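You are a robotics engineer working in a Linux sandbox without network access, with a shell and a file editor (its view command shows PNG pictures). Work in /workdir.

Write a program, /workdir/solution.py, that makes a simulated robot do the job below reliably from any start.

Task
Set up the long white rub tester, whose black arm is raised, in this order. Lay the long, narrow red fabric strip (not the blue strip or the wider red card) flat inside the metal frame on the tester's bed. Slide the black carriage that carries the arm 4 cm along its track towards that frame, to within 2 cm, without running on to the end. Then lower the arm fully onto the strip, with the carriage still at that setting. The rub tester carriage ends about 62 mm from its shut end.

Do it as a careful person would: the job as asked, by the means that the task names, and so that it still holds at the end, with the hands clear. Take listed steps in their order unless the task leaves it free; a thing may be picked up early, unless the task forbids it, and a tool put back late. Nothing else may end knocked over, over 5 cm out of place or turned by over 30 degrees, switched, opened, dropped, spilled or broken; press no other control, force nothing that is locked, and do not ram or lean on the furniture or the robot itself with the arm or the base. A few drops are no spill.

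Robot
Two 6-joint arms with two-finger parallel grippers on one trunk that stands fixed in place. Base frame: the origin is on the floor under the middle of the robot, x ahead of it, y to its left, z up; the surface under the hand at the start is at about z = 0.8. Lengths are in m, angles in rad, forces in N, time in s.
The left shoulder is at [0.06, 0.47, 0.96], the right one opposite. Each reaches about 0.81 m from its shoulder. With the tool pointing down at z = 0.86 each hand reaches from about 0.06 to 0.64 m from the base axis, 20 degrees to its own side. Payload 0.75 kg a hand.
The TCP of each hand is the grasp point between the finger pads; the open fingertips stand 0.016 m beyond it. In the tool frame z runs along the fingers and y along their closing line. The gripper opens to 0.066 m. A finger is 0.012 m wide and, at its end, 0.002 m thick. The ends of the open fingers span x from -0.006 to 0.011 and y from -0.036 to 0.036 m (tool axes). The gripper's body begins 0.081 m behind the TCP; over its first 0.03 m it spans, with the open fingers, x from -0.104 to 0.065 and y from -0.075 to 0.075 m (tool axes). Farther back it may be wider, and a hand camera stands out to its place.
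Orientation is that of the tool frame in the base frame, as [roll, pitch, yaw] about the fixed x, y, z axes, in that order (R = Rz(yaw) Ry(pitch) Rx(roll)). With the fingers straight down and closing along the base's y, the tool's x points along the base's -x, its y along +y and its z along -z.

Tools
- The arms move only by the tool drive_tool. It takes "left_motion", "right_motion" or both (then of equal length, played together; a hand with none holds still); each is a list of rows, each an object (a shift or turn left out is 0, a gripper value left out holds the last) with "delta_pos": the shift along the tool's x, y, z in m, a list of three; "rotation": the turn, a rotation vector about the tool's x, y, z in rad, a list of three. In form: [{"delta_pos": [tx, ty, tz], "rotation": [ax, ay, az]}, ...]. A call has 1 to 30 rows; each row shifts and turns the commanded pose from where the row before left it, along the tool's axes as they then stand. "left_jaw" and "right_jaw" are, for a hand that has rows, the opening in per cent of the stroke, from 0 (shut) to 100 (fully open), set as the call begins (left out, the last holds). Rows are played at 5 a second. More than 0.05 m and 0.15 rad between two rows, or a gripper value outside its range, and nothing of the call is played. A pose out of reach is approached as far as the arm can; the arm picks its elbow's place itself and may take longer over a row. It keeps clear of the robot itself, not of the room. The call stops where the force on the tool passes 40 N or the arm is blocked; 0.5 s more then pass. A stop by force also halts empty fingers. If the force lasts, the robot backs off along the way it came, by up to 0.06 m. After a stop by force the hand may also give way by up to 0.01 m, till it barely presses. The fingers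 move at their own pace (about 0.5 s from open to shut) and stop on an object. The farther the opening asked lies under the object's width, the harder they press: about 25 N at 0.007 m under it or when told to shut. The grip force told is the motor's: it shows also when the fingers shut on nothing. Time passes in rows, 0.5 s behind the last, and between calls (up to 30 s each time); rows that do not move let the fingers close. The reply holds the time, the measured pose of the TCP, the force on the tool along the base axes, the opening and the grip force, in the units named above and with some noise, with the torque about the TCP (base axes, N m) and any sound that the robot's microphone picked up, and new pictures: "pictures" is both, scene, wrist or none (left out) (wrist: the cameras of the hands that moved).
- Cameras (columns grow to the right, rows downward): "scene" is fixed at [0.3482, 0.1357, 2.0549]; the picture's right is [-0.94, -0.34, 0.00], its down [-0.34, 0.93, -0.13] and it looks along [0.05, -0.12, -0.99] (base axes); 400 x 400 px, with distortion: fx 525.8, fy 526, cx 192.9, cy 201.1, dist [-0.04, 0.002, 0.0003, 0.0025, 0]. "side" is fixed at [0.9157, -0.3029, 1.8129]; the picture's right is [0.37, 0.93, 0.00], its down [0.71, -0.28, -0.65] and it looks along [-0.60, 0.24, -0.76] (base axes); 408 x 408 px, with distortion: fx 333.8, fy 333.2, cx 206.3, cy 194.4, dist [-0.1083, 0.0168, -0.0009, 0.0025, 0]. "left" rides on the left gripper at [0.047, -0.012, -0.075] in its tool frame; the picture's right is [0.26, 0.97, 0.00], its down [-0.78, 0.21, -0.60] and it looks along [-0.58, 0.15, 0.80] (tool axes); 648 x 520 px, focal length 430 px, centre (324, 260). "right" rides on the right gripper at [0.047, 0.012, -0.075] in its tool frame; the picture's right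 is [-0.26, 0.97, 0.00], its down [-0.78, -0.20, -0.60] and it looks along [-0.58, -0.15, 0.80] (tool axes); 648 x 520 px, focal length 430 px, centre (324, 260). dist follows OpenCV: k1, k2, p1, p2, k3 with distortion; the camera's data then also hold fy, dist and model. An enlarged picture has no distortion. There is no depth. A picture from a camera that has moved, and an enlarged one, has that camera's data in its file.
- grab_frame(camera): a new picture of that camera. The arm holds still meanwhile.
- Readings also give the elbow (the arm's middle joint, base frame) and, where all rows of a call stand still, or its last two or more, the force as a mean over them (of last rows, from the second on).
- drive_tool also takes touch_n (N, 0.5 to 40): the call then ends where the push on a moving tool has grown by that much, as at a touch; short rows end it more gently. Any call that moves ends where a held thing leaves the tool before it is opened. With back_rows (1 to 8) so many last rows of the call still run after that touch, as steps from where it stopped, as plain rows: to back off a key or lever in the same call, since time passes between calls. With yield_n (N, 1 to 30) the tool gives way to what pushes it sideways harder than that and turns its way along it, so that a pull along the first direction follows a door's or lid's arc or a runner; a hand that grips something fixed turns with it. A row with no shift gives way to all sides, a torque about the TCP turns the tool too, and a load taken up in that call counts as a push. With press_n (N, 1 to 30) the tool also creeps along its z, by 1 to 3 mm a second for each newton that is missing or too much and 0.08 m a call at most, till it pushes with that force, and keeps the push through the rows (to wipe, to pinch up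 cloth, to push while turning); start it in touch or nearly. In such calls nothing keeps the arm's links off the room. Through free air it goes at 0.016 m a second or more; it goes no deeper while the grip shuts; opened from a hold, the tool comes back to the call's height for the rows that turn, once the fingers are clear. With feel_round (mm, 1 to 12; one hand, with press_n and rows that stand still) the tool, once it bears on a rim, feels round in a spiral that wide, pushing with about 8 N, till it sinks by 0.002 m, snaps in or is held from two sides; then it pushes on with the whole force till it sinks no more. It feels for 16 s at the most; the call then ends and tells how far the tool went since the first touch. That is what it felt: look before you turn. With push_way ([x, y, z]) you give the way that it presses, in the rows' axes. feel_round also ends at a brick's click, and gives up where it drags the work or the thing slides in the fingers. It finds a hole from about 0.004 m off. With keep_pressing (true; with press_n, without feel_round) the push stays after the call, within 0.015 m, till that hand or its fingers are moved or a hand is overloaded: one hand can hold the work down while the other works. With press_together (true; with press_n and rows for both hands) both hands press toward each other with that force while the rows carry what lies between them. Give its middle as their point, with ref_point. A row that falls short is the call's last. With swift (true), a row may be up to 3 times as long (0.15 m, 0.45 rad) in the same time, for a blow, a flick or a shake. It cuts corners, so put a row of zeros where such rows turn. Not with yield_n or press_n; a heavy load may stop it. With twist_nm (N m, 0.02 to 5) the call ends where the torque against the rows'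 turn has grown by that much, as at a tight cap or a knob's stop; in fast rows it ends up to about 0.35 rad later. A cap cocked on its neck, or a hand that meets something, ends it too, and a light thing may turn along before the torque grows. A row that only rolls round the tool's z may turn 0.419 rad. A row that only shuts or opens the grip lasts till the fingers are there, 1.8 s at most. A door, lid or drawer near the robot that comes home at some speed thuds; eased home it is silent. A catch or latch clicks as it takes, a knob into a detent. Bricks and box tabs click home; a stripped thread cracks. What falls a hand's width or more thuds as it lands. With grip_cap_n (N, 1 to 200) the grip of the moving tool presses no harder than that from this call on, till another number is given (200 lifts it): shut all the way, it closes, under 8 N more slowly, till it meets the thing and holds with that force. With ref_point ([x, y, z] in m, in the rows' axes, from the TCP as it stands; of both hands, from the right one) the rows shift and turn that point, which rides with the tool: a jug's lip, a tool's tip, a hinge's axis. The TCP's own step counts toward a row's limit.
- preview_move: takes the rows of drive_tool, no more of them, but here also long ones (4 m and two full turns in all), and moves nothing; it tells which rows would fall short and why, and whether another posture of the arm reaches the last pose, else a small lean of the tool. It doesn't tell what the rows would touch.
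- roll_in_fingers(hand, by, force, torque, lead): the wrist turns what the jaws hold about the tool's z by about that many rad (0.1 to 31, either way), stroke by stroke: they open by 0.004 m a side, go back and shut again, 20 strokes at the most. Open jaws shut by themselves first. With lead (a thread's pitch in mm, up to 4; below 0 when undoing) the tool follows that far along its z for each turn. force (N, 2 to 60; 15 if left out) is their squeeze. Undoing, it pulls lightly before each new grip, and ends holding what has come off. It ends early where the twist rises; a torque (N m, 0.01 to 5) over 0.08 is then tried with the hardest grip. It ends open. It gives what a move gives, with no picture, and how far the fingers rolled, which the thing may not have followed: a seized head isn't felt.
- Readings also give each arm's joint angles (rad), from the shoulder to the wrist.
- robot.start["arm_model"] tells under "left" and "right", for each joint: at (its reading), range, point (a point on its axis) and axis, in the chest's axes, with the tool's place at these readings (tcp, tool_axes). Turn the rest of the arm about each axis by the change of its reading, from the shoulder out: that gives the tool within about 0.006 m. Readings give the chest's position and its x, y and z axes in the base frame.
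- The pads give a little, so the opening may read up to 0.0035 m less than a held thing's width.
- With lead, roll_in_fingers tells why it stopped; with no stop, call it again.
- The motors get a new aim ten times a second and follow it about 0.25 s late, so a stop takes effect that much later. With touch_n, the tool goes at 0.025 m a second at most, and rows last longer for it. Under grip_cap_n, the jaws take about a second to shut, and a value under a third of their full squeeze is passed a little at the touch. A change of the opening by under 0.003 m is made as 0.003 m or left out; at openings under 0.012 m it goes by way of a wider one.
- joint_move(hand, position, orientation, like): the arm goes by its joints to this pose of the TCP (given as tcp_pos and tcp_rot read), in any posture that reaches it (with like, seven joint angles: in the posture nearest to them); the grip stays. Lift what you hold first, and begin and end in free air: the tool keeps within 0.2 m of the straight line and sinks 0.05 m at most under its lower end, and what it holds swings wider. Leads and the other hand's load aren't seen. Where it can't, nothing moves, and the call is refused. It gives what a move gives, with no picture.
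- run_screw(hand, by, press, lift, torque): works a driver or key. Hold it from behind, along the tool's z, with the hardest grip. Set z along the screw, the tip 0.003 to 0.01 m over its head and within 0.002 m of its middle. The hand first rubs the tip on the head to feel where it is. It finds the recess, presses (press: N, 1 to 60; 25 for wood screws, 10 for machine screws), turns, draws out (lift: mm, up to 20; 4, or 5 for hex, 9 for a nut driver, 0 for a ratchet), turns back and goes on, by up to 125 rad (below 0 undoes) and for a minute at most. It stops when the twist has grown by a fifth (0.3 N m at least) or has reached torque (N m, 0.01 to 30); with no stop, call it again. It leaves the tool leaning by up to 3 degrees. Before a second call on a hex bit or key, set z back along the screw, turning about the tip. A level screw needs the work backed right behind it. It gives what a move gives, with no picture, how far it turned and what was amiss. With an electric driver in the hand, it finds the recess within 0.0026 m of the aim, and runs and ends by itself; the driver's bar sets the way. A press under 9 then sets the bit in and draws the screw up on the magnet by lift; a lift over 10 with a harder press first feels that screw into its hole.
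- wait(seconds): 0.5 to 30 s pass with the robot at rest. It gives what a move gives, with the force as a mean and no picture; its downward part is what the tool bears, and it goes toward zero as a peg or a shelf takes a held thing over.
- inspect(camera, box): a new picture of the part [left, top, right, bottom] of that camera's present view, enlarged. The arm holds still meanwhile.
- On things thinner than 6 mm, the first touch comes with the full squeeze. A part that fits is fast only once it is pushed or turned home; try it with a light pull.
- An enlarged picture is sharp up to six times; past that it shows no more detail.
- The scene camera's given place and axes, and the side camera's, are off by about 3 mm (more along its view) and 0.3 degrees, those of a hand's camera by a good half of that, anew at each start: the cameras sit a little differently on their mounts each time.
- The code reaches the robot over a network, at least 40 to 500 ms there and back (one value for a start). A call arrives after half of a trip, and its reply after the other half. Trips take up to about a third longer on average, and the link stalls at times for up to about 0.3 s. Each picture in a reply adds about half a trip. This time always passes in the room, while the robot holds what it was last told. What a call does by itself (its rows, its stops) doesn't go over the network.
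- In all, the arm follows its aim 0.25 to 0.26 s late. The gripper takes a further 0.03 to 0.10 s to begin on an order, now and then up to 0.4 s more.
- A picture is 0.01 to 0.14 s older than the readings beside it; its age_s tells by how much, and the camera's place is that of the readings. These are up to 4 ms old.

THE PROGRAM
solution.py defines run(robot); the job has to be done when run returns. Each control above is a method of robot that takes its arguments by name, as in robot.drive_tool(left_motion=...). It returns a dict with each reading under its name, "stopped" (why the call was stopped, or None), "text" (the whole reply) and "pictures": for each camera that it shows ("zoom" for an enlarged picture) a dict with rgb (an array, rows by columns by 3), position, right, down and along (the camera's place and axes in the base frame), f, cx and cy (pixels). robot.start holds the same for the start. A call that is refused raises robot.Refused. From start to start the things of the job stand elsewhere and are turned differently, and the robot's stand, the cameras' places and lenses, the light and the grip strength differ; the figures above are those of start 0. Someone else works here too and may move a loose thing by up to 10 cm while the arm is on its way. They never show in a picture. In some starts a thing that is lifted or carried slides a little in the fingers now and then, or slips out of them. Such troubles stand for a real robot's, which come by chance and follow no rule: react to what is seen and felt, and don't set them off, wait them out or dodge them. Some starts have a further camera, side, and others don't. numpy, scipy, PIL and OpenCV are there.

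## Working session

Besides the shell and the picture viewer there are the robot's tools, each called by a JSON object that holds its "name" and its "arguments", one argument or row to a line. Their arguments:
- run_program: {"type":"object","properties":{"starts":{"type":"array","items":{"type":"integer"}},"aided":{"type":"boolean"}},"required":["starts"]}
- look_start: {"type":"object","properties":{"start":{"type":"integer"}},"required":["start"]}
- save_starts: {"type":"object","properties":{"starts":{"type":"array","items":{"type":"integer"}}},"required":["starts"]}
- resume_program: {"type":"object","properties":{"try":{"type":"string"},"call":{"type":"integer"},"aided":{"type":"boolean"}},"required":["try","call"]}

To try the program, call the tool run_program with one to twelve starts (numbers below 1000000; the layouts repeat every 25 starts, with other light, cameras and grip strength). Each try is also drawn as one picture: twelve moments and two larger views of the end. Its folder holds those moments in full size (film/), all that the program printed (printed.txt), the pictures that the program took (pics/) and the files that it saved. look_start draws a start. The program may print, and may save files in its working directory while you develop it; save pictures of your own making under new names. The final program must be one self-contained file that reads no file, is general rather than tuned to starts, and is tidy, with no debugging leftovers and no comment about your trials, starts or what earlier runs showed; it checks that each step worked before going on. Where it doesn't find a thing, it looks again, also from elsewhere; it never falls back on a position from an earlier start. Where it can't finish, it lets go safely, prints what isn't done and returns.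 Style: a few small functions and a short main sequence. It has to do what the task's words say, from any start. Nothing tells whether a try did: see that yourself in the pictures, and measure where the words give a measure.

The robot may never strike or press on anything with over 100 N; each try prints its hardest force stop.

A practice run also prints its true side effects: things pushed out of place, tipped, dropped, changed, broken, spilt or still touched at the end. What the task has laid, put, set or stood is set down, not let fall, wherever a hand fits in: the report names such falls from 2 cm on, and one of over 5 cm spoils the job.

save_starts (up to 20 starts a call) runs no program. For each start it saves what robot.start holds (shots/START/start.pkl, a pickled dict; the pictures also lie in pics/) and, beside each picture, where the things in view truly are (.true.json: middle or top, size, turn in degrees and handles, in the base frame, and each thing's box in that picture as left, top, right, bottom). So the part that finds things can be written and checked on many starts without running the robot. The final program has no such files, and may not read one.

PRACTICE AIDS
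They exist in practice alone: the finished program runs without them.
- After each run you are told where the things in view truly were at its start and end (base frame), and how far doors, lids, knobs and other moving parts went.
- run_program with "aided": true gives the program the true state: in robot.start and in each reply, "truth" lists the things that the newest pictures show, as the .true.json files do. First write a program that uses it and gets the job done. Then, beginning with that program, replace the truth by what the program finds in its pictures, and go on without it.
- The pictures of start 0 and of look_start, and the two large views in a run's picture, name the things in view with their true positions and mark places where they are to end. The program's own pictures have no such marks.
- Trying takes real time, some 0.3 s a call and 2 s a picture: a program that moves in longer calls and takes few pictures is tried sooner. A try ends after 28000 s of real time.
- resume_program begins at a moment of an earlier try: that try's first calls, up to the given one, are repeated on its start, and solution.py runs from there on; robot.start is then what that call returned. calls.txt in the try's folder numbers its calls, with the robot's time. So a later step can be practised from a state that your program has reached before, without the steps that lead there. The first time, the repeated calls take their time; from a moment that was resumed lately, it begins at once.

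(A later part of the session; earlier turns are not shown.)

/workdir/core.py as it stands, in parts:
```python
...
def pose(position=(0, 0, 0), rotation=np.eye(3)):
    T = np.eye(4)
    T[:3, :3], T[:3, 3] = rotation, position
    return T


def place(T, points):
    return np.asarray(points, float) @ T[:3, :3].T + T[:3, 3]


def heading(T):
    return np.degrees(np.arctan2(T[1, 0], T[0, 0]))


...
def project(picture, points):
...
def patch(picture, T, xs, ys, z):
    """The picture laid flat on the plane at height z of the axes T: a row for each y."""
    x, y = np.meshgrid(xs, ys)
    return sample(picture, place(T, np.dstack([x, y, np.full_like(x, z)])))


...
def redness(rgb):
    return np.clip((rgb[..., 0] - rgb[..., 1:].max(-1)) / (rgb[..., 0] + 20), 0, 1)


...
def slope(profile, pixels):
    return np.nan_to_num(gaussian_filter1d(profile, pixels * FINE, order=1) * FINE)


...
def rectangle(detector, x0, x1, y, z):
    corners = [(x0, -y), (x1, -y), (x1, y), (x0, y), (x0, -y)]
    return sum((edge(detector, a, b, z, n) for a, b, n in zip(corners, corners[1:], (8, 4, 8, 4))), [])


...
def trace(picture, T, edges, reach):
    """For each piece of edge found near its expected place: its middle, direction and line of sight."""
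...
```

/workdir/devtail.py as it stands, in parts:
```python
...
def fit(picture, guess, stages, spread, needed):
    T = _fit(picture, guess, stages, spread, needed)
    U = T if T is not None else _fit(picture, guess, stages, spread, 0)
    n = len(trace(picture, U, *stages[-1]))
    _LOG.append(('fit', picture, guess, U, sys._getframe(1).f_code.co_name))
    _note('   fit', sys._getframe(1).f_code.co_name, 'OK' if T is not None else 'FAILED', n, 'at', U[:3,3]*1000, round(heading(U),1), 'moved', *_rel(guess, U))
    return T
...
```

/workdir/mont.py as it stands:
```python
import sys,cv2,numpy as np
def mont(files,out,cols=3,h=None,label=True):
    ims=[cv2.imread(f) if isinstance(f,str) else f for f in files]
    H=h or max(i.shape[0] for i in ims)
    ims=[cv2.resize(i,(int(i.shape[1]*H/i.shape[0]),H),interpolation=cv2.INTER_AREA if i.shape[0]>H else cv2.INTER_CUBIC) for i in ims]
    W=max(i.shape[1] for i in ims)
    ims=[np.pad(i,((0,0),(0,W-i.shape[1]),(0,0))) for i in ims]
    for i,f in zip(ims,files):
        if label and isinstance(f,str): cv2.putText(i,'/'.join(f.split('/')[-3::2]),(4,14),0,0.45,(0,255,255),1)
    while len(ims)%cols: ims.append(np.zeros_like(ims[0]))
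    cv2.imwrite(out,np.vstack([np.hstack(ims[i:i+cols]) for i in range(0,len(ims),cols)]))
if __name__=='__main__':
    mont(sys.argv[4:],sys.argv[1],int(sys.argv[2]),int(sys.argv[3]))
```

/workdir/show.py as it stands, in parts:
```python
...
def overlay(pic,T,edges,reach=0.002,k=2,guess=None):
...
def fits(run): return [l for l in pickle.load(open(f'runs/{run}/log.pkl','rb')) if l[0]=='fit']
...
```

```bash
cd /workdir && cat > place_err.py <<'EOF'
import sys,glob,pickle,numpy as np,core as C
np.set_printoptions(precision=1,suppress=True,linewidth=200)
def things(r):
    t=r.get('truth') or []
    return t['things'] if isinstance(t,dict) else t
for d in sorted(sum((glob.glob('runs/'+a+'*') for a in sys.argv[1:]),[])):
    L=pickle.load(open(d+'/log.pkl','rb')); frame=None; last=None; tr=None; bed=None; w=[]
    for l in L:
        if l[0]=='fit':
            if l[4]=='sight_frame': frame=l[3]
            if l[4]=='__init__': tester=l[3]
            if l[4]=='held_strip': last=(l[3],tr,tcp); w=[]
            if l[4]=='holds_strip' and last is not None and len(C.trace(l[1],l[3],C.CLOTH,0.002))>18:
                e=np.linalg.inv(frame)@last[0]; f=np.linalg.inv(tester)@l[3]
                rel=lambda t: np.array([t['centre'][1]-bed[1],bed[0]-t['centre'][0],t['centre'][2]-0.865])*1000 if t else None
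                print(d[5:],'flip',int(e[0,0]<0),'est',e[:3,3]*1000,'true',rel(last[1]),last[1] and last[1]['tilt'],'hand then',[np.round(frame[:3,:3].T@(p-last[2])*1000,1) for p,_ in w[:2]],'w',[x for _,x in w[1:2]],'after',rel(tr),tr and tr['tilt'],'seen',f[:2,3]*1000)
                last=None
        elif l[0]!='note':
            r=l[2]; T=things(r)
            if 'right_tcp_pos' in r: tcp=np.array(r['right_tcp_pos'])
            if l[0]=='drive_tool': w.append((tcp,r['right_gripper_width']))
            for t in T:
                if t['name']=='rub tester bed': bed=t['top']
            S=[t for t in T if t['name']=='rub specimen']
            if S and l[0]!='drive_tool': tr=min(S,key=lambda t:np.hypot(t['centre'][0]-.55,t['centre'][1]+.135))
EOF
python3 place_err.py 015 016
```

```text
015_start0 flip 0 est [-0.7  0.4  4.2] true None None hand then [array([ 0.4, -0.5, -2.8]), array([ 0.6, -0.4, -3.1])] w [0.0552] after None None seen [-3.6  0.6]
015_start0 flip 0 est [ 0.6 -0.3  7.7] true None None hand then [array([ 0.9, -1.3, -0.9]), array([ 1.1, -1.1, -1.1])] w [0.0552] after None None seen [-1.3 -1.3]
015_start1 flip 1 est [-0.1  0.9  5.9] true None None hand then [array([ 1.1, -1.4, -6.1]), array([ 1. , -1.7, -6.3])] w [0.0512] after None None seen [1.2 0.6]
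016_start2 flip 0 est [-0.3 -0.1  6.2] true [-2.  0.  9.] 1 hand then [array([ 0.1, -0.4, -7. ]), array([ 0.1, -0.3, -7.1])] w [0.0511] after [-2.  0.  0.] 0 seen [-1.9  0.1]
016_start3 flip 1 est [-1.2 -0.8  7.1] true [-3. -1. 10.] 1 hand then [array([ 1.4,  0.7, -7.7]), array([ 1.6,  1. , -8.1])] w [0.0512] after [-1.  2.  0.] 0 seen [-0.9  3.7]
016_start3 flip 1 est [-0.4 -0.9 13.5] true [-2.  0. 16.] 1 hand then [array([ 1.3, -1.6, -7.7]), array([ 1.2, -1.5, -7.8])] w [0.0552] after [-1. -2.  0.] 0 seen [-0.9 -0.9]
016_start4 flip 0 est [-0.6  0.9  6.2] true [-3.  1.  9.] 1 hand then [array([ 0.5,  0.2, -7.7]), array([ 0.8, -1. , -7.6])] w [0.051] after [-2.  0.  0.] 0 seen [-2.2 -0.1]
016_start5 flip 0 est [-3.2  2.2  2.3] true [-3.  3.  5.] 0 hand then [array([ 3.1, -2.5, -1.7]), array([ 3.5, -3.3, -1.8])] w [0.0513] after [1. 0. 0.] 0 seen [0.7 0. ]
016_start6 flip 0 est [-1.3  1.1  5.5] true [-3.  1.  8.] 1 hand then [array([ 0.4, -0.1, -6.1]), array([ 0.4, -0.8, -5.7])] w [0.0512] after [-3.  1.  2.] 1 seen [-3.4  0.5]
016_start6 flip 0 est [-0.8 -1.   1.5] true [-2. -1.  5.] 1 hand then [array([ 0.9, -0.4,  0.1]), array([ 2. , -0.6,  0.2])] w [0.0552] after [-1. -2.  0.] 0 seen [-0.9 -2.3]
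016_start6 flip 0 est [-0.  -0.3  6.2] true [-2. -1. 10.] 1 hand then [array([ 0.8, -1. , -0.2]), array([ 0. , -1.2, -0.8])] w [0.0552] after [-2. -2.  0.] 0 seen [-2.1 -2.1]
016_start7 flip 0 est [0.3 0.6 3.7] true [-2.  1.  7.] 0 hand then [array([-0.6,  0.5, -4.1]), array([-0.4, -0.3, -4.4])] w [0.0512] after [-3.  0.  0.] 0 seen [-2.5  0.3]
```

```bash
cd /workdir && sed -n 1,47p runs/016_start3/notes.txt | cut -c1-140 | grep -v "lay_down 447\|park"; cat > t7.py <<'EOF'
import sys,glob,pickle,numpy as np,cv2,core as C
from mont import mont
ims=[]
for d in sorted(sum((glob.glob('runs/'+a+'*') for a in sys.argv[1:]),[])):
    L=pickle.load(open(d+'/log.pkl','rb'))
    T=[l[3] for l in L if l[0]=='fit' and l[4]=='__init__'][-1]
    Z=[l[2]['pictures']['zoom'] for l in L if l[0]=='inspect' and l[1]['camera']=='scene']
    Z=[z for z in Z if np.abs(C.project(z,C.place(T,(0.4,-0.03,0)))-200).max()<100]
    for z in (Z[0],Z[-1]):
        im=C.patch(z,T,np.arange(.3,.51,.0005),np.arange(-.09,.04,.0005),0.009)
        im=np.uint8(np.nan_to_num(im))[...,::-1].copy(); cv2.putText(im,d[5:],(4,14),0,0.5,(0,0,255),1); ims.append(im)
mont(ims,'v/a.png',4,260)
EOF
python3 t7.py 015 016
```

```text
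   fit __init__ OK 24 at [ 542.1 -142.5  862. ] 89.1 moved [-0.9  5.5  0. ] [ 0.   0.  -0.9]
   fit find_strip OK 24 at [ 387.  -201.7  800. ] 15.5 moved [1.2 1.7 0. ] [ 0.   0.  -0.3]
5 r sight_frame 396 t 6.2 [ 540. -295. 1019.] miss [-0.3 -2.4 -1.8] [-0.4  0.4 -0.3] F [-22.  -4.  -7.] w 65.9 
6 r sight_frame 399 t 8.0 [ 540. -295.  969.] miss [1.5 1.  5.5] [-0.1 -0.5  0.3] F [6. 0. 7.] w 65.9 
   fit sight_frame OK 30 at [ 554.1 -137.5  861.6] 89.7 moved [12.1  5.  -0.4] [-1.5 -2.4  0.6]
8 r sight_frame 399 t 11.1 [ 551. -168.  924.] miss [-3.3 -2.  -5.7] [-0.3  1.1 -0. ] F [-23. -11.  -2.] w 65.9 
   fit sight_frame OK 20 at [ 551.5 -133.8  862.2] 89.7 moved [-2.6  3.7  0.6] [0.8 0.1 0. ]
10 r sight_frame 399 t 13.2 [ 550. -141.  897.] miss [ 0.3  0.3 -0.5] [-0.3 -0.2  0. ] F [-23. -11.  -0.] w 65.9 
   fit sight_frame OK 18 at [ 550.8 -132.9  861.4] 89.7 moved [-0.7  0.9 -0.8] [0.2 0.  0. ]
12 r rise 367 t 15.8 [ 552. -137.  965.] miss [ -0.9  -1.5 -23.1] [-1.3  2.   0. ] F [-8. -4. -9.] w 65.9 
13 r rise 367 t 17.3 [ 552. -137.  985.] miss [ -0.3  -0.8 -19.8] [-1.2  1.7  0.1] F [-13.  -5.  -9.] w 65.9 
14 r pick_up 423 t 20.9 [ 279. -232.  999.] miss [ 1.3  0.2 -5. ] [-0.8 -0.  -0.1] F [11. 12.  2.] w 65.9 
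15 r pick_up 425 t 23.1 [ 279. -232.  907.] miss [0.  2.2 9. ] [ 0.7 -0.4  0.1] F [-1.  2.  7.] w 65.9 
   fit pick_up OK 24 at [ 378.3 -186.1  798.8] -162.9 moved [10.6 21.  -1.2] [0.8 0.1 1.6]
17 r pick_up 425 t 25.9 [ 348. -196.  861.] miss [-3.6 -5.9 -4.8] [-0.9  0.2  0. ] F [-8. -9.  4.] w 65.9 
   fit pick_up OK 19 at [ 376.4 -189.2  798.2] -162.8 moved [-2.  -3.1 -0.6] [ 0.  -0.3  0.1]
19 r pick_up 425 t 27.8 [ 369. -192.  833.] miss [1.5 0.6 0.5] [-0.2 -0.  -0. ] F [-8. -7.  6.] w 65.9 
   fit pick_up OK 17 at [ 375.8 -190.4  797.7] -162.8 moved [-0.6 -1.1 -0.5] [ 0.1 -0.   0.1]
21 r pick_up 429 t 29.8 [ 371. -192.  823.] miss [2.6 2.6 2.9] [ 0.1 -0.4 -0. ] F [-2. -0.  6.] w 65.9 
22 r pick_up 430 t 31.3 [ 371. -192.  813.] miss [2.5 2.3 6.5] [ 0.4 -0.8  0.2] F [-4.  0. 15.] w 65.9 
23 r pick_up 430 t 32.7 [ 371. -192.  813.] miss [2.4 2.2 6.3] [ 0.6 -1.2  0.1] F [-4.  2. 22.] w 65.9 
24 r pick_up 432 t 34.3 [ 367. -194.  803.] miss [ 7.2  2.6 15.4] [ 0.6 -1.8  0.1] F [-7. -2. 20.] w 49.1 
25 r rise 367 t 35.8 [ 367. -194.  828.] miss [ 0.4 -3.2 -8.4] [-1.1  0.5  0. ] F [ 3.  1. -7.] w 49.1 
26 r rise 367 t 37.4 [ 367. -194.  852.] miss [ -3.5  -7.6 -15.9] [-2.   1.3 -0.1] F [ -1.  -2. -11.] w 49.1 
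   fit held_strip OK 17 at [ 364.1 -201.7  814.8] -163.0 moved [-3.3 -1.1 -4.5] [-0.2 -1.6  0. ]
28 r rise 367 t 40.3 [ 367. -194.  938.] miss [ -1.8  -3.8 -15.5] [-2.   1.3 -0.3] F [  1.  -3. -12.] w 49.1 
29 r lay_down 445 t 43.8 [ 548. -134.  943.] miss [-1.1  1.2 -6.1] [-1.   0.1 -0.1] F [-27. -13.  -5.] w 49.1 
   fit held_strip OK 17 at [ 552.  -135.5  903.1] -90.1 moved [ 0.5 -2.6 -0. ] [0.3 0.1 0. ]
   fit held_strip OK 17 at [ 550.7 -134.3  881.5] -90.5 moved [-0.3  0.  -0.3] [-0.   0.6  0. ]
   fit held_strip OK 17 at [ 551.1 -134.2  872.1] -90.2 moved [-0.1 -0.1  0.3] [0.1 0.  0.2]
   fit held_strip OK 17 at [ 551.3 -134.1  868.6] -90.2 moved [ 0.1 -1.   0.2] [ 0.1 -0.  -0.2]
38 r lay_down 449 t 53.0 [ 550. -130.  883.] miss [ 0.1  0.1 -0.6] [-0.  -0.   0.2] F [6. 3. 5.] w 49.1 
39 r lay_down 450 t 54.6 [ 546. -128.  882.] miss [ 3.2 -1.8  0.5] [-0.4  0.   0. ] F [ 2. -3.  5.] w 51.2 
40 r lay_down 453 t 57.8 [ 546. -128.  927.] miss [ -0.3  -2.2 -25. ] [-1.4  2.  -0.1] F [-7. -4. -8.] w 55.2 
41 r lay_down 454 t 59.3 [ 546. -128.  927.] miss [ -0.2  -1.6 -23.2] [-1.5  1.9 -0.1] F [-6. -5. -7.] w 65.9 
42 r rise 367 t 61.8 [ 546. -128. 1005.] miss [  1.   -0.6 -17.5] [-1.3  1.5 -0.2] F [-15.  -8. -10.] w 65.9 
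   fit holds_strip FAILED 14 at [ 538.3 -142.5  862. ] 90.2 moved [-3.7 -0.   0. ] [0. 0. 1.]
   fit holds_strip OK 24 at [ 538.3 -143.3  862. ] -89.8 moved [-3.7 -0.9  0. ] [0. 0. 1.]
   fit find_strip OK 24 at [ 538.3 -123.2  862. ] 90.2 moved [0.3 0.8 0. ] [0.  0.  0.2]
47 r pick_up 423 t 71.5 [ 539. -235.  999.] miss [ 0.2 -1.3 -3.7] [-0.6  0.3 -0.5] F [-24.  -7.  -7.] w 65.9 
48 r pick_up 425 t 73.0 [ 539. -235.  969.] miss [1.9 0.3 4.9] [-0.1 -0.3 -0.1] F [6. 1. 6.] w 65.9 
   fit pick_up OK 24 at [ 552.2 -132.5  859.2] -89.9 moved [13.8 10.7 -2.8] [-1.1 -1.7 -0.1]
```

View /workdir/v/a.png

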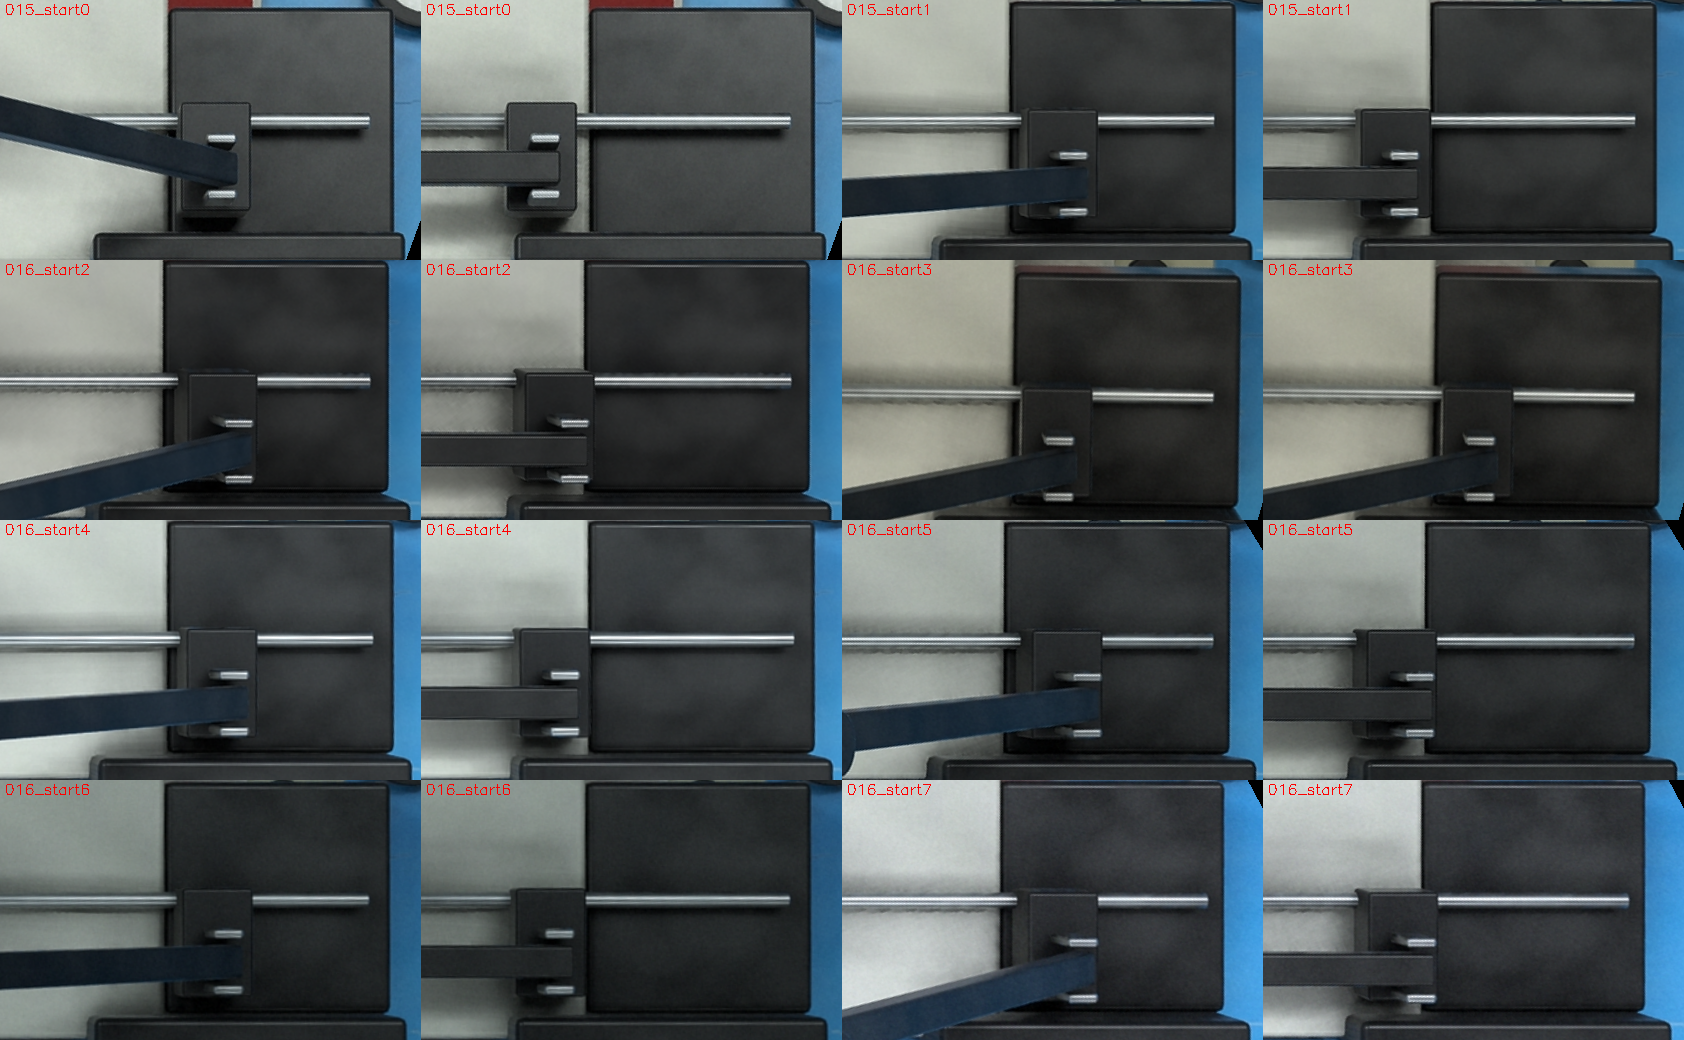

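```bash
cd /workdir && cat > cal1.py <<'EOF'
import sys,glob,pickle,numpy as np,core as C
np.set_printoptions(precision=1,suppress=True,linewidth=200)
def things(r):
    t=r.get('truth') or []
    return t['things'] if isinstance(t,dict) else t
D=[]
for d in sorted(sum((glob.glob('runs/'+a+'*') for a in sys.argv[1:]),[])):
    L=pickle.load(open(d+'/log.pkl','rb')); frame=None; tr=None
    for l in L:
        if l[0]=='fit':
            if l[4]=='sight_frame': frame=l[3]
            if l[4]=='held_strip' and tr and tr['centre'][2]<0.882 and tr['centre'][0]>0.5:
                D.append((d[5:],l[1],l[3],frame,np.array([tr['centre'][1]-bed[1],bed[0]-tr['centre'][0],tr['centre'][2]-0.865])*1000))
        elif l[0]!='note':
            T=things(l[2])
            for t in T:
                if t['name']=='rub tester bed': bed=t['top']
            S=[t for t in T if t['name']=='rub specimen']
            if S and l[0]!='drive_tool': tr=min(S,key=lambda t:np.hypot(t['centre'][0]-.55,t['centre'][1]+.135))
def lin(rgb,step):
    v=np.clip(rgb[:,0]-rgb[:,1:].max(1),0,None)
    return -C.slope(v,1)/4
def full(rgb,step): return -C.slope(C.redness(rgb),1)/0.03
for name,det in (('cur',C.cloth_edge),('lin',lin),('full',full)):
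  for hw in (0.024,0.0235,0.023):
    M=C.rectangle(det,-0.079,0.059,hw,0.006); E=[]
    for d,pic,T,frame,true in D:
        U=C.fit(pic,T,[(M,0.004),(M,0.002)],C.LOOSE,0)
        E.append((np.linalg.inv(frame)@U)[:3,3]*1000-true)
    E=np.array(E); print(name,hw,len(E),E.mean(0),E.std(0))
    if hw==0.0235: print('   ',[(k[4:],E[[x[0]==k for x in D]].mean(0)) for k in sorted({x[0] for x in D})])
EOF
python3 cal1.py 016; python3 - <<'EOF'
import cv2,numpy as np,core as C
from show import *
ims=[]
for r in ('016_start3','016_start6','016_start7','015_start0'):
    _,pic,g,T,who=fits(r)[0]
    im=overlay(pic,T,C.RIM_TOP,k=3); ims.append(im[130:1070,280:920])
mont(ims,'v/a.png',4,800)
EOF
```

```text
cur 0.024 20 [ 1.6 -0.2 -3. ] [0.8 0.6 0.5]
cur 0.0235 20 [-1.4  0.1 -1.9] [1.  0.6 0.6]
    [('start2', array([-0.5, -0.1, -1.6])), ('start3', array([-1.4, -0.2, -1.3])), ('start4', array([-0. , -0.2, -1.9])), ('start5', array([-1.8, -0.7, -1.5])), ('start6', array([-2. ,  0.5, -2.2])), ('start7', array([-0.5,  0.1, -1.8]))]
cur 0.023 20 [-4.3  0.3 -0.7] [1.1 0.6 0.7]
lin 0.024 20 [ 2.1 -0.2 -3.2] [0.5 0.6 0.5]
lin 0.0235 20 [-1.   0.1 -2. ] [0.7 0.6 0.6]
    [('start2', array([-0.3, -0.1, -1.7])), ('start3', array([-1.1, -0.3, -1.3])), ('start4', array([ 0.1, -0.2, -1.9])), ('start5', array([-1. , -0.7, -1.8])), ('start6', array([-1.4,  0.4, -2.3])), ('start7', array([-0.3,  0. , -1.9]))]
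lin 0.023 20 [-3.9  0.3 -0.8] [0.8 0.6 0.7]
full 0.024 20 [ 1.6 -0.2 -3.1] [0.8 0.6 0.5]
full 0.0235 20 [-1.4  0.1 -1.9] [1.  0.6 0.6]
    [('start2', array([-0.5, -0.1, -1.7])), ('start3', array([-1.5, -0.2, -1.3])), ('start4', array([-0.1, -0.2, -1.9])), ('start5', array([-1.9, -0.7, -1.5])), ('start6', array([-2. ,  0.5, -2.2])), ('start7', array([-0.5,  0.1, -1.8]))]
full 0.023 20 [-4.4  0.3 -0.7] [1.1 0.6 0.7]
```

View /workdir/v/a.png

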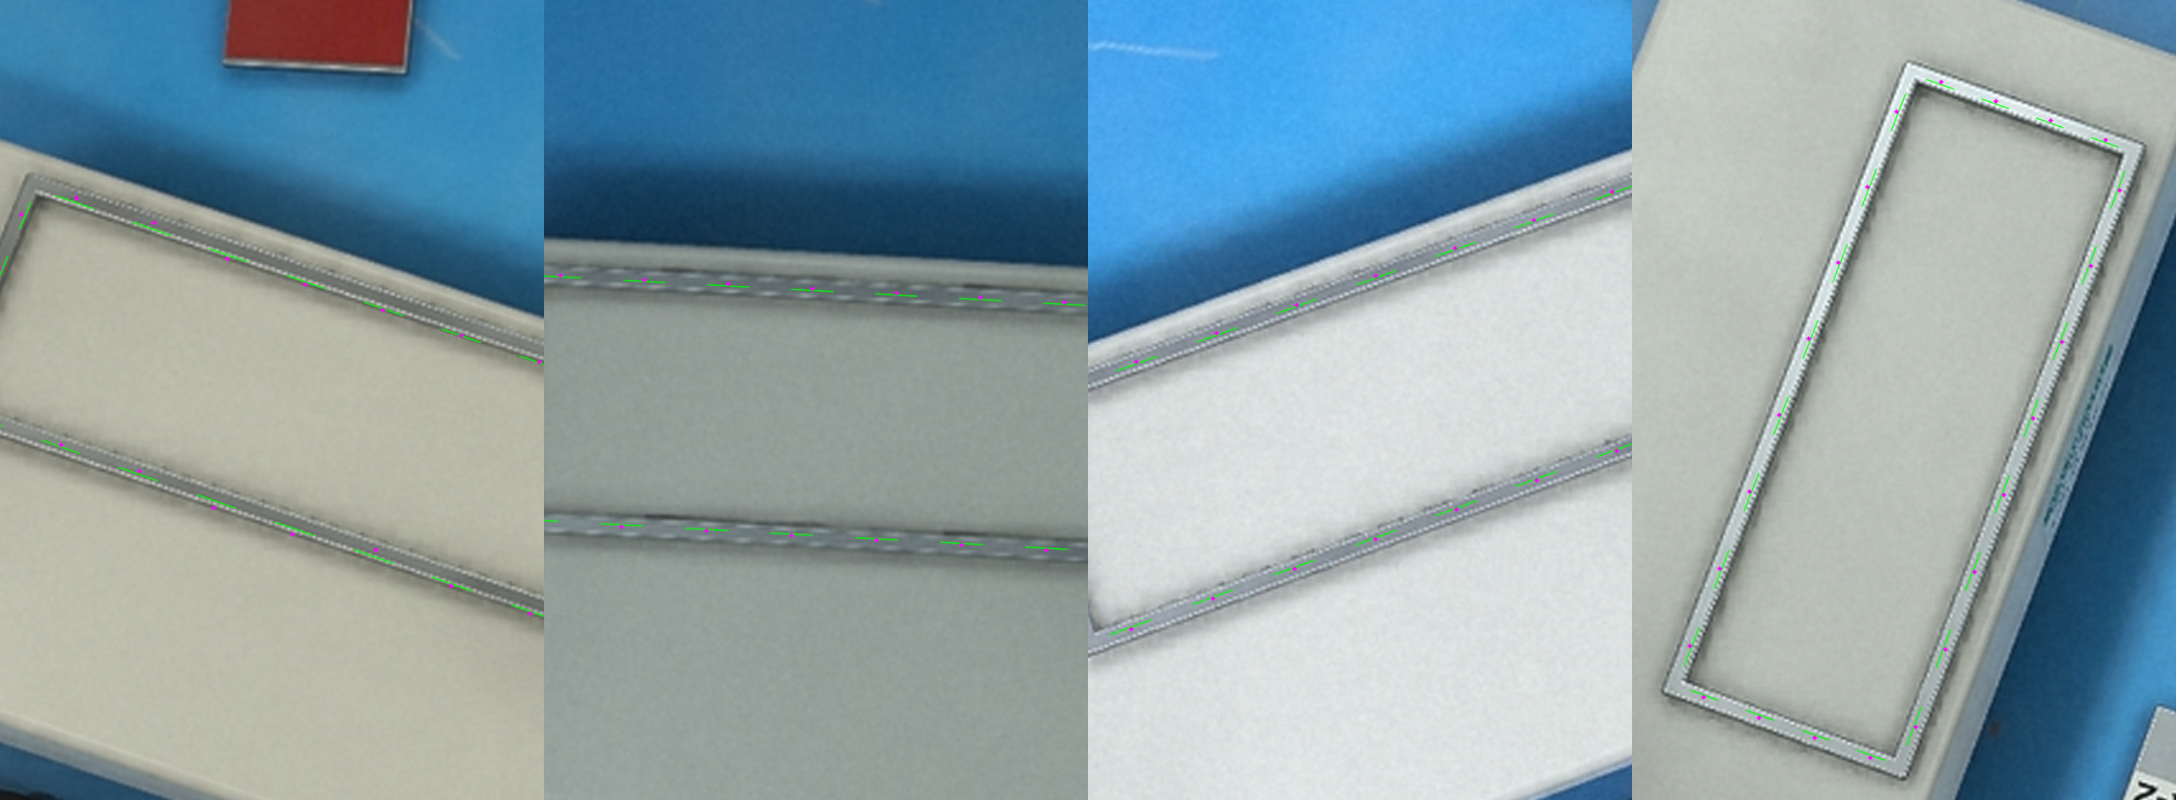

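```bash
cd /workdir && python3 - <<'EOF'
import cv2,glob,numpy as np,core as C
from show import *
ims=[]
for d in sorted(glob.glob('runs/01[56]*')):
    _,pic,g,T,who=fits(d[5:])[0]
    P=C.patch(pic,T,np.arange(-.1,.1,.0004),np.arange(-.045,.045,.0004),0.003)
    b=np.log((P[...,2]+10)/(P[...,0]+10)); b=b-np.nanmedian(b[80:140,100:400])
    ims.append(np.vstack([np.uint8(np.nan_to_num(P))[...,::-1],np.dstack([np.uint8(np.clip(np.nan_to_num(b)*800+80,0,255))]*3)]))
mont(ims,'v/a.png',4,450)
F=fits('016_start3')
A=[f for f in F if f[4]=='pick_up'];B=[f for f in F if f[4]=='held_strip']
mont([overlay(f[1],f[3],C.CLOTH) for f in (A[0],B[4])],'v/b.png',2,800)
EOF
```

```text
(no output)
```

View /workdir/v/a.png

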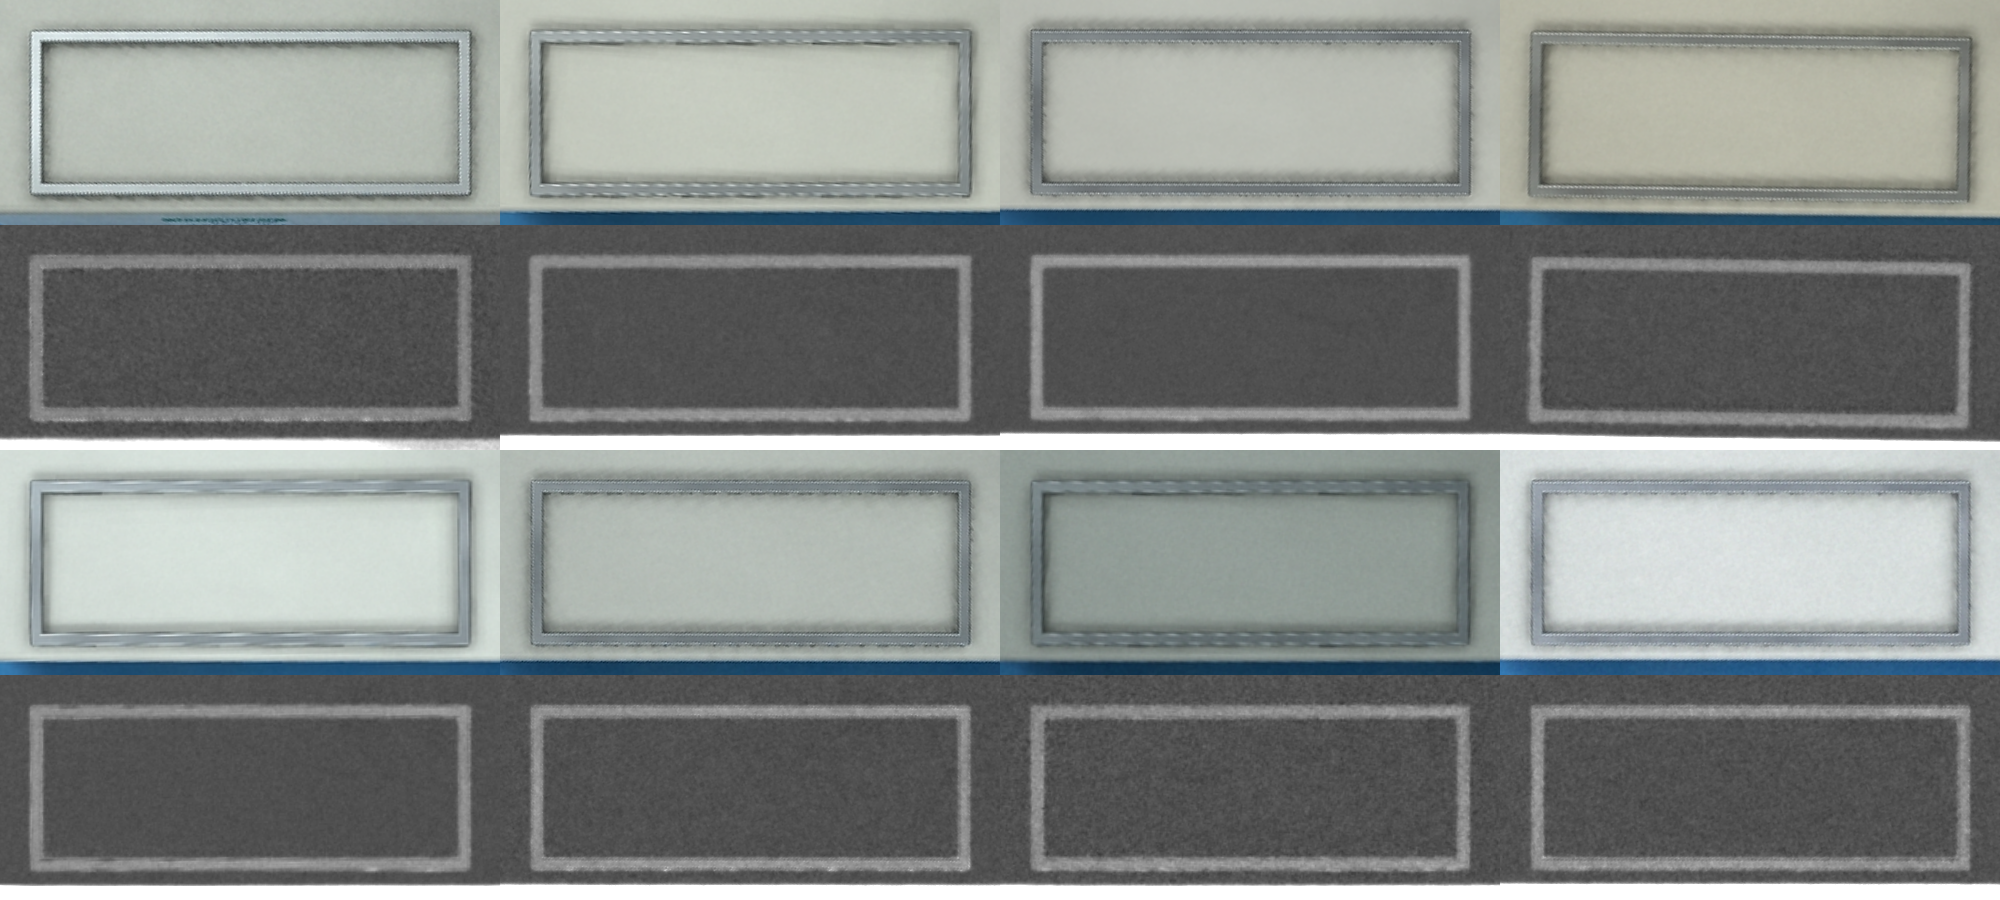

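View /workdir/v/b.png

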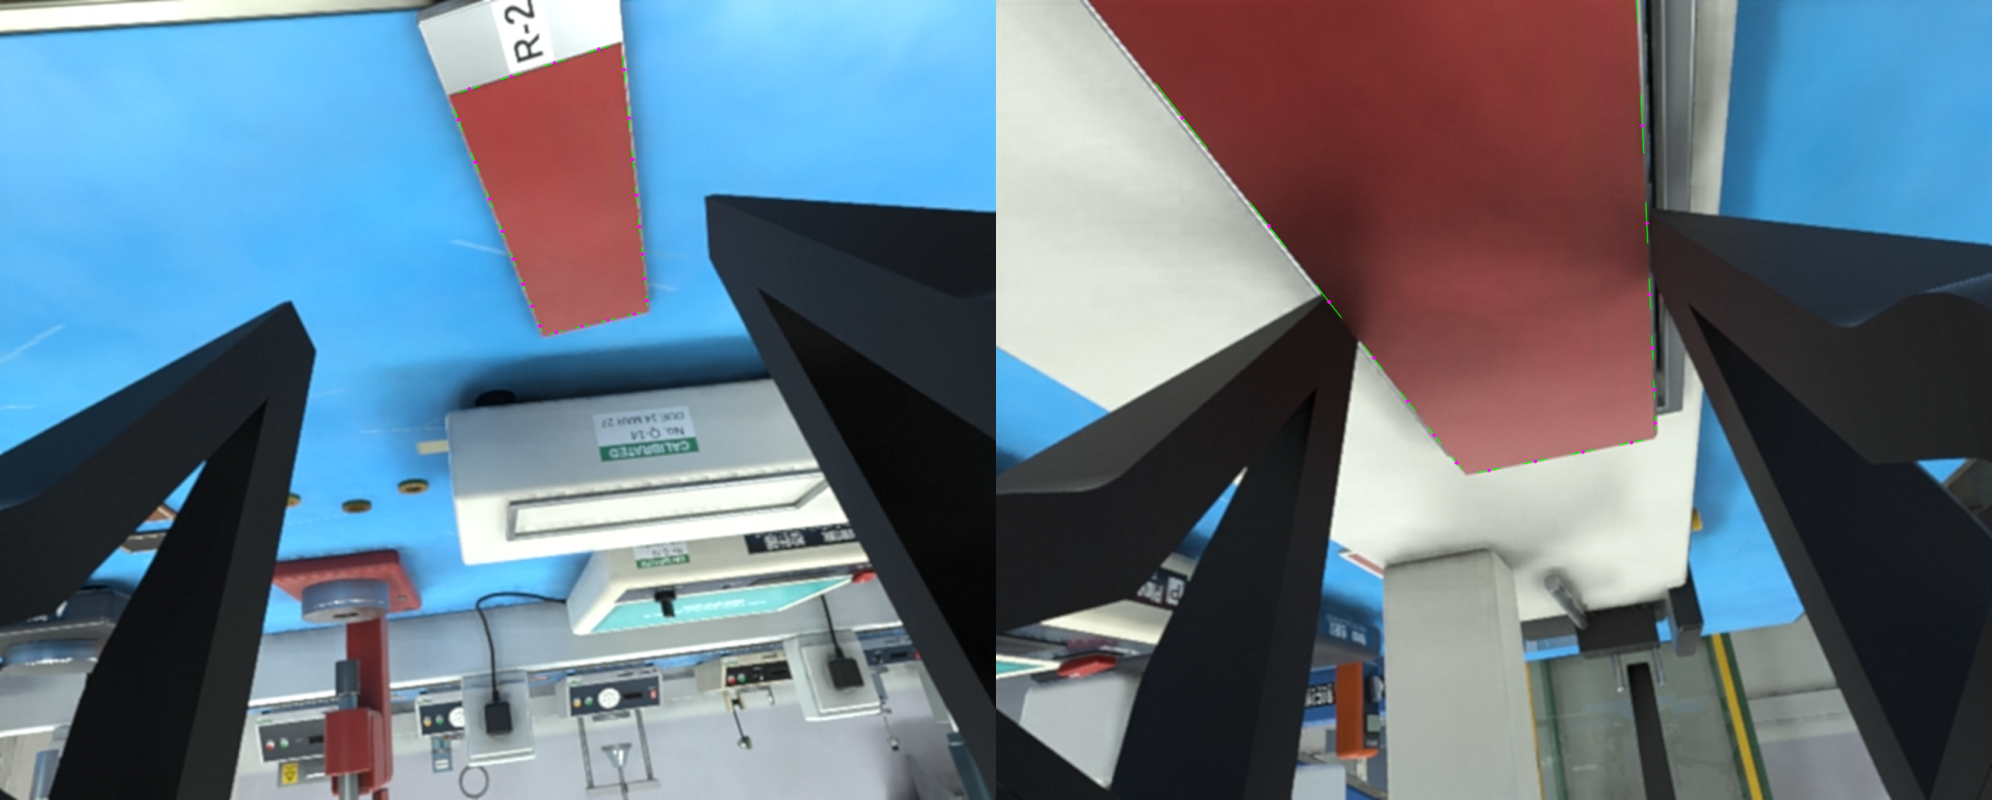

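```bash
cd /workdir && python3 - <<'EOF'
import cv2,glob,numpy as np,core as C
from show import *
ims=[]
for d in sorted(glob.glob('runs/01[56]*'))[:8]:
    F=[f for f in fits(d[5:]) if f[4]=='sight_frame']
    for _,pic,g,T,who in (F[0],F[-1]):
        P=pic['rgb'].astype(float)
        b=np.log((P[...,2]+10)/(P[...,0]+10)); u,v=C.project(pic,C.place(T,(0.04,0,0))).astype(int)
        b=b-np.median(b[v-5:v+5,u-5:u+5])
        ims.append(np.dstack([np.uint8(np.clip(b*800+80,0,255))]*3)[:340,80:560])
mont(ims,'v/a.png',4,300)
EOF
```

```text
(no output)
```

View /workdir/v/a.png

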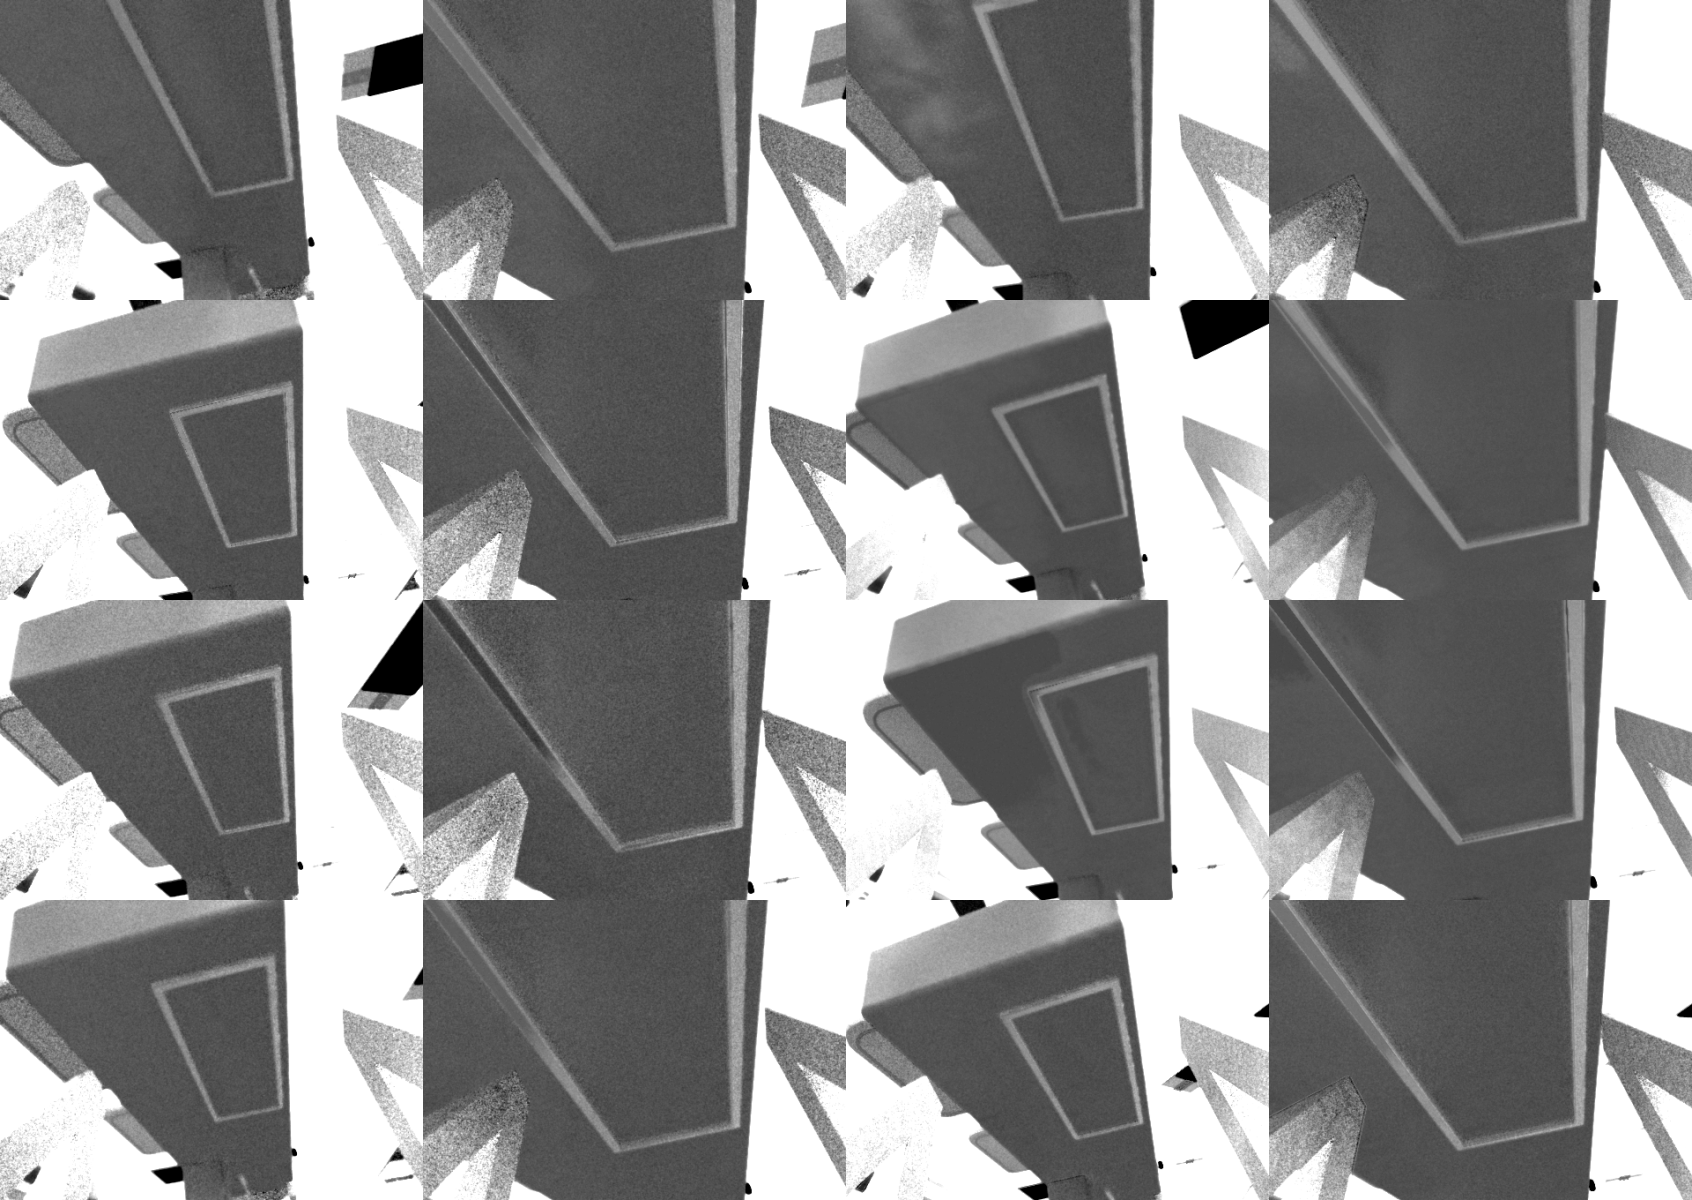

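```bash
cd /workdir && cat > cal2.py <<'EOF'
import sys,glob,pickle,numpy as np,core as C
from show import fits
from scipy.spatial.transform import Rotation as Ro
np.set_printoptions(precision=1,suppress=True,linewidth=200)
def tint_edge(rgb,step):
    t=np.log((rgb[:,2]+10)/(rgb[:,0]+10))
    t=np.minimum(t,np.nanmin(np.r_[t,9])+0.15)
    return -C.slope(t,1.2)/0.006
def rim(z): return C.rectangle(tint_edge,-0.087,0.087,0.032,z)
RH=rim(0.003)
def rel(A,B):
    D=np.linalg.inv(A)@B; return np.r_[D[:3,3]*1000,np.degrees(Ro.from_matrix(D[:3,:3]).as_rotvec())]
if __name__=='__main__':
  rng=np.random.default_rng(0)
  for d in sorted(sum((glob.glob('runs/'+a+'*') for a in sys.argv[1:]),[])):
    F=fits(d[5:]); _,pic,g,T,_=F[0]
    U=C.fit(pic,g,[(rim(0.0015),r) for r in (0.012,0.004,0.002)],C.FLAT,0)
    print(d[5:],'above',rel(T,U),len(C.trace(pic,U,rim(0.0015),0.002)),round(C.heading(U),2))
    S=[f for f in F if f[4]=='sight_frame'][-3:]
    st=[(RH,r) for r in (0.028,0.014,0.005,0.002)]
    _,pic,g,T,_=S[0]; ref=C.fit(pic,T,st[2:],C.LOOSE,0); ok=[0,0]
    for i in range(20):
        G=ref@C.pose(rng.normal(size=3)*[.009,.009,.007],Ro.from_rotvec(rng.normal(size=3)*0.03).as_matrix())
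        for j,(s,R) in enumerate(((st,ref),(C.FRAME_FROM_HAND,T))):
            ok[j]+=np.abs(rel(R,C.fit(pic,G,s,C.LOOSE,0))[:3]).max()<2.5
    print('    first',rel(T,ref),len(C.trace(pic,ref,RH,0.002)),'converged tint/old',ok)
    V=ref
    for _,pic,g,T,_ in S[1:]:
        V=C.fit(pic,V,[(RH,r) for r in (0.008,0.004,0.002)],C.CLOSE,0)
        print('    next ',rel(T,V),len(C.trace(pic,V,RH,0.002)))
EOF
python3 cal2.py 015 016
```

```text
015_start0 above [-0.  -0.1  0.   0.   0.  -0.1] 24 90.1
    first [ 2.1 -0.2 -1.9  0.6 -0.2  0.1] 17 converged tint/old [np.int64(19), np.int64(19)]
    next  [ 0.5 -0.2 -0.8  0.4 -0.1  0.2] 15
    next  [ 0.9 -0.1 -0.4  0.2  0.2 -0. ] 15
015_start1 above [-0.1  0.1  0.   0.   0.   0. ] 24 90.17
    first [ 0.9 -0.1 -2.5  0.6 -0.9 -0. ] 19 converged tint/old [np.int64(20), np.int64(20)]
    next  [ 0.5 -0.3 -2.1  0.5 -0.9  0.3] 15
    next  [-0.  -0.  -0.9  0.5 -0.3 -0. ] 15
016_start2 above [0.  0.  0.  0.  0.  0.1] 24 89.97
    first [ 1.   0.2 -1.2 -2.7 -0.5 -0.1] 24 converged tint/old [np.int64(20), np.int64(20)]
    next  [ 1.2  1.3 -3.6 -1.8 -1.9 -1.2] 15
    next  [-0.3  1.3 -4.2 -1.  -2.9 -1. ] 14
016_start3 above [-0.6  2.   0.   0.   0.   0.9] 24 90.01
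    first [-0.  -0.  -1.2 -0.  -0.5 -0.1] 24 converged tint/old [np.int64(20), np.int64(20)]
    next  [ 0.3  0.7 -4.1 -0.1 -2.5 -0.7] 15
    next  [-0.1 -0.  -0.4 -0.  -0.2  0.1] 15
016_start4 above [-0.1 -0.   0.   0.   0.   0. ] 24 90.28
    first [-0.7 -0.1 -1.2  0.5 -0.8 -0.1] 24 converged tint/old [np.int64(20), np.int64(20)]
    next  [ 1.1  0.8 -4.  -0.1 -2.3 -0.9] 15
    next  [ 0.2  1.  -3.8 -0.4 -2.5 -0.8] 15
016_start5 above [0.1 0.1 0.  0.  0.  0. ] 24 89.93
    first [ 0.2  0.  -1.1 -0.6 -0.4  0. ] 24 converged tint/old [np.int64(20), np.int64(20)]
    next  [ 1.9  1.  -4.3 -0.6 -2.3 -0.9] 15
    next  [-0.5  1.1 -4.4 -0.5 -3.1 -0.9] 14
016_start6 above [-0.2  0.1  0.   0.   0.  -0. ] 24 90.34
    first [-0.5 -0.1 -1.1  1.1 -0.5 -0.1] 24 converged tint/old [np.int64(20), np.int64(20)]
    next  [ 0.6 -0.1 -0.7  0.5 -0.1  0. ] 15
    next  [-0.5  0.9 -3.4 -0.2 -2.3 -0.9] 15
016_start7 above [0.1 0.1 0.  0.  0.  0. ] 24 89.94
    first [-0.1 -0.2 -1.1  0.2 -0.6  0. ] 24 converged tint/old [np.int64(20), np.int64(20)]
    next  [ 0.1  0.7 -3.7 -0.2 -2.3 -0.8] 15
    next  [-1.2  0.3 -1.5 -0.3 -1.3 -0.3] 15
```

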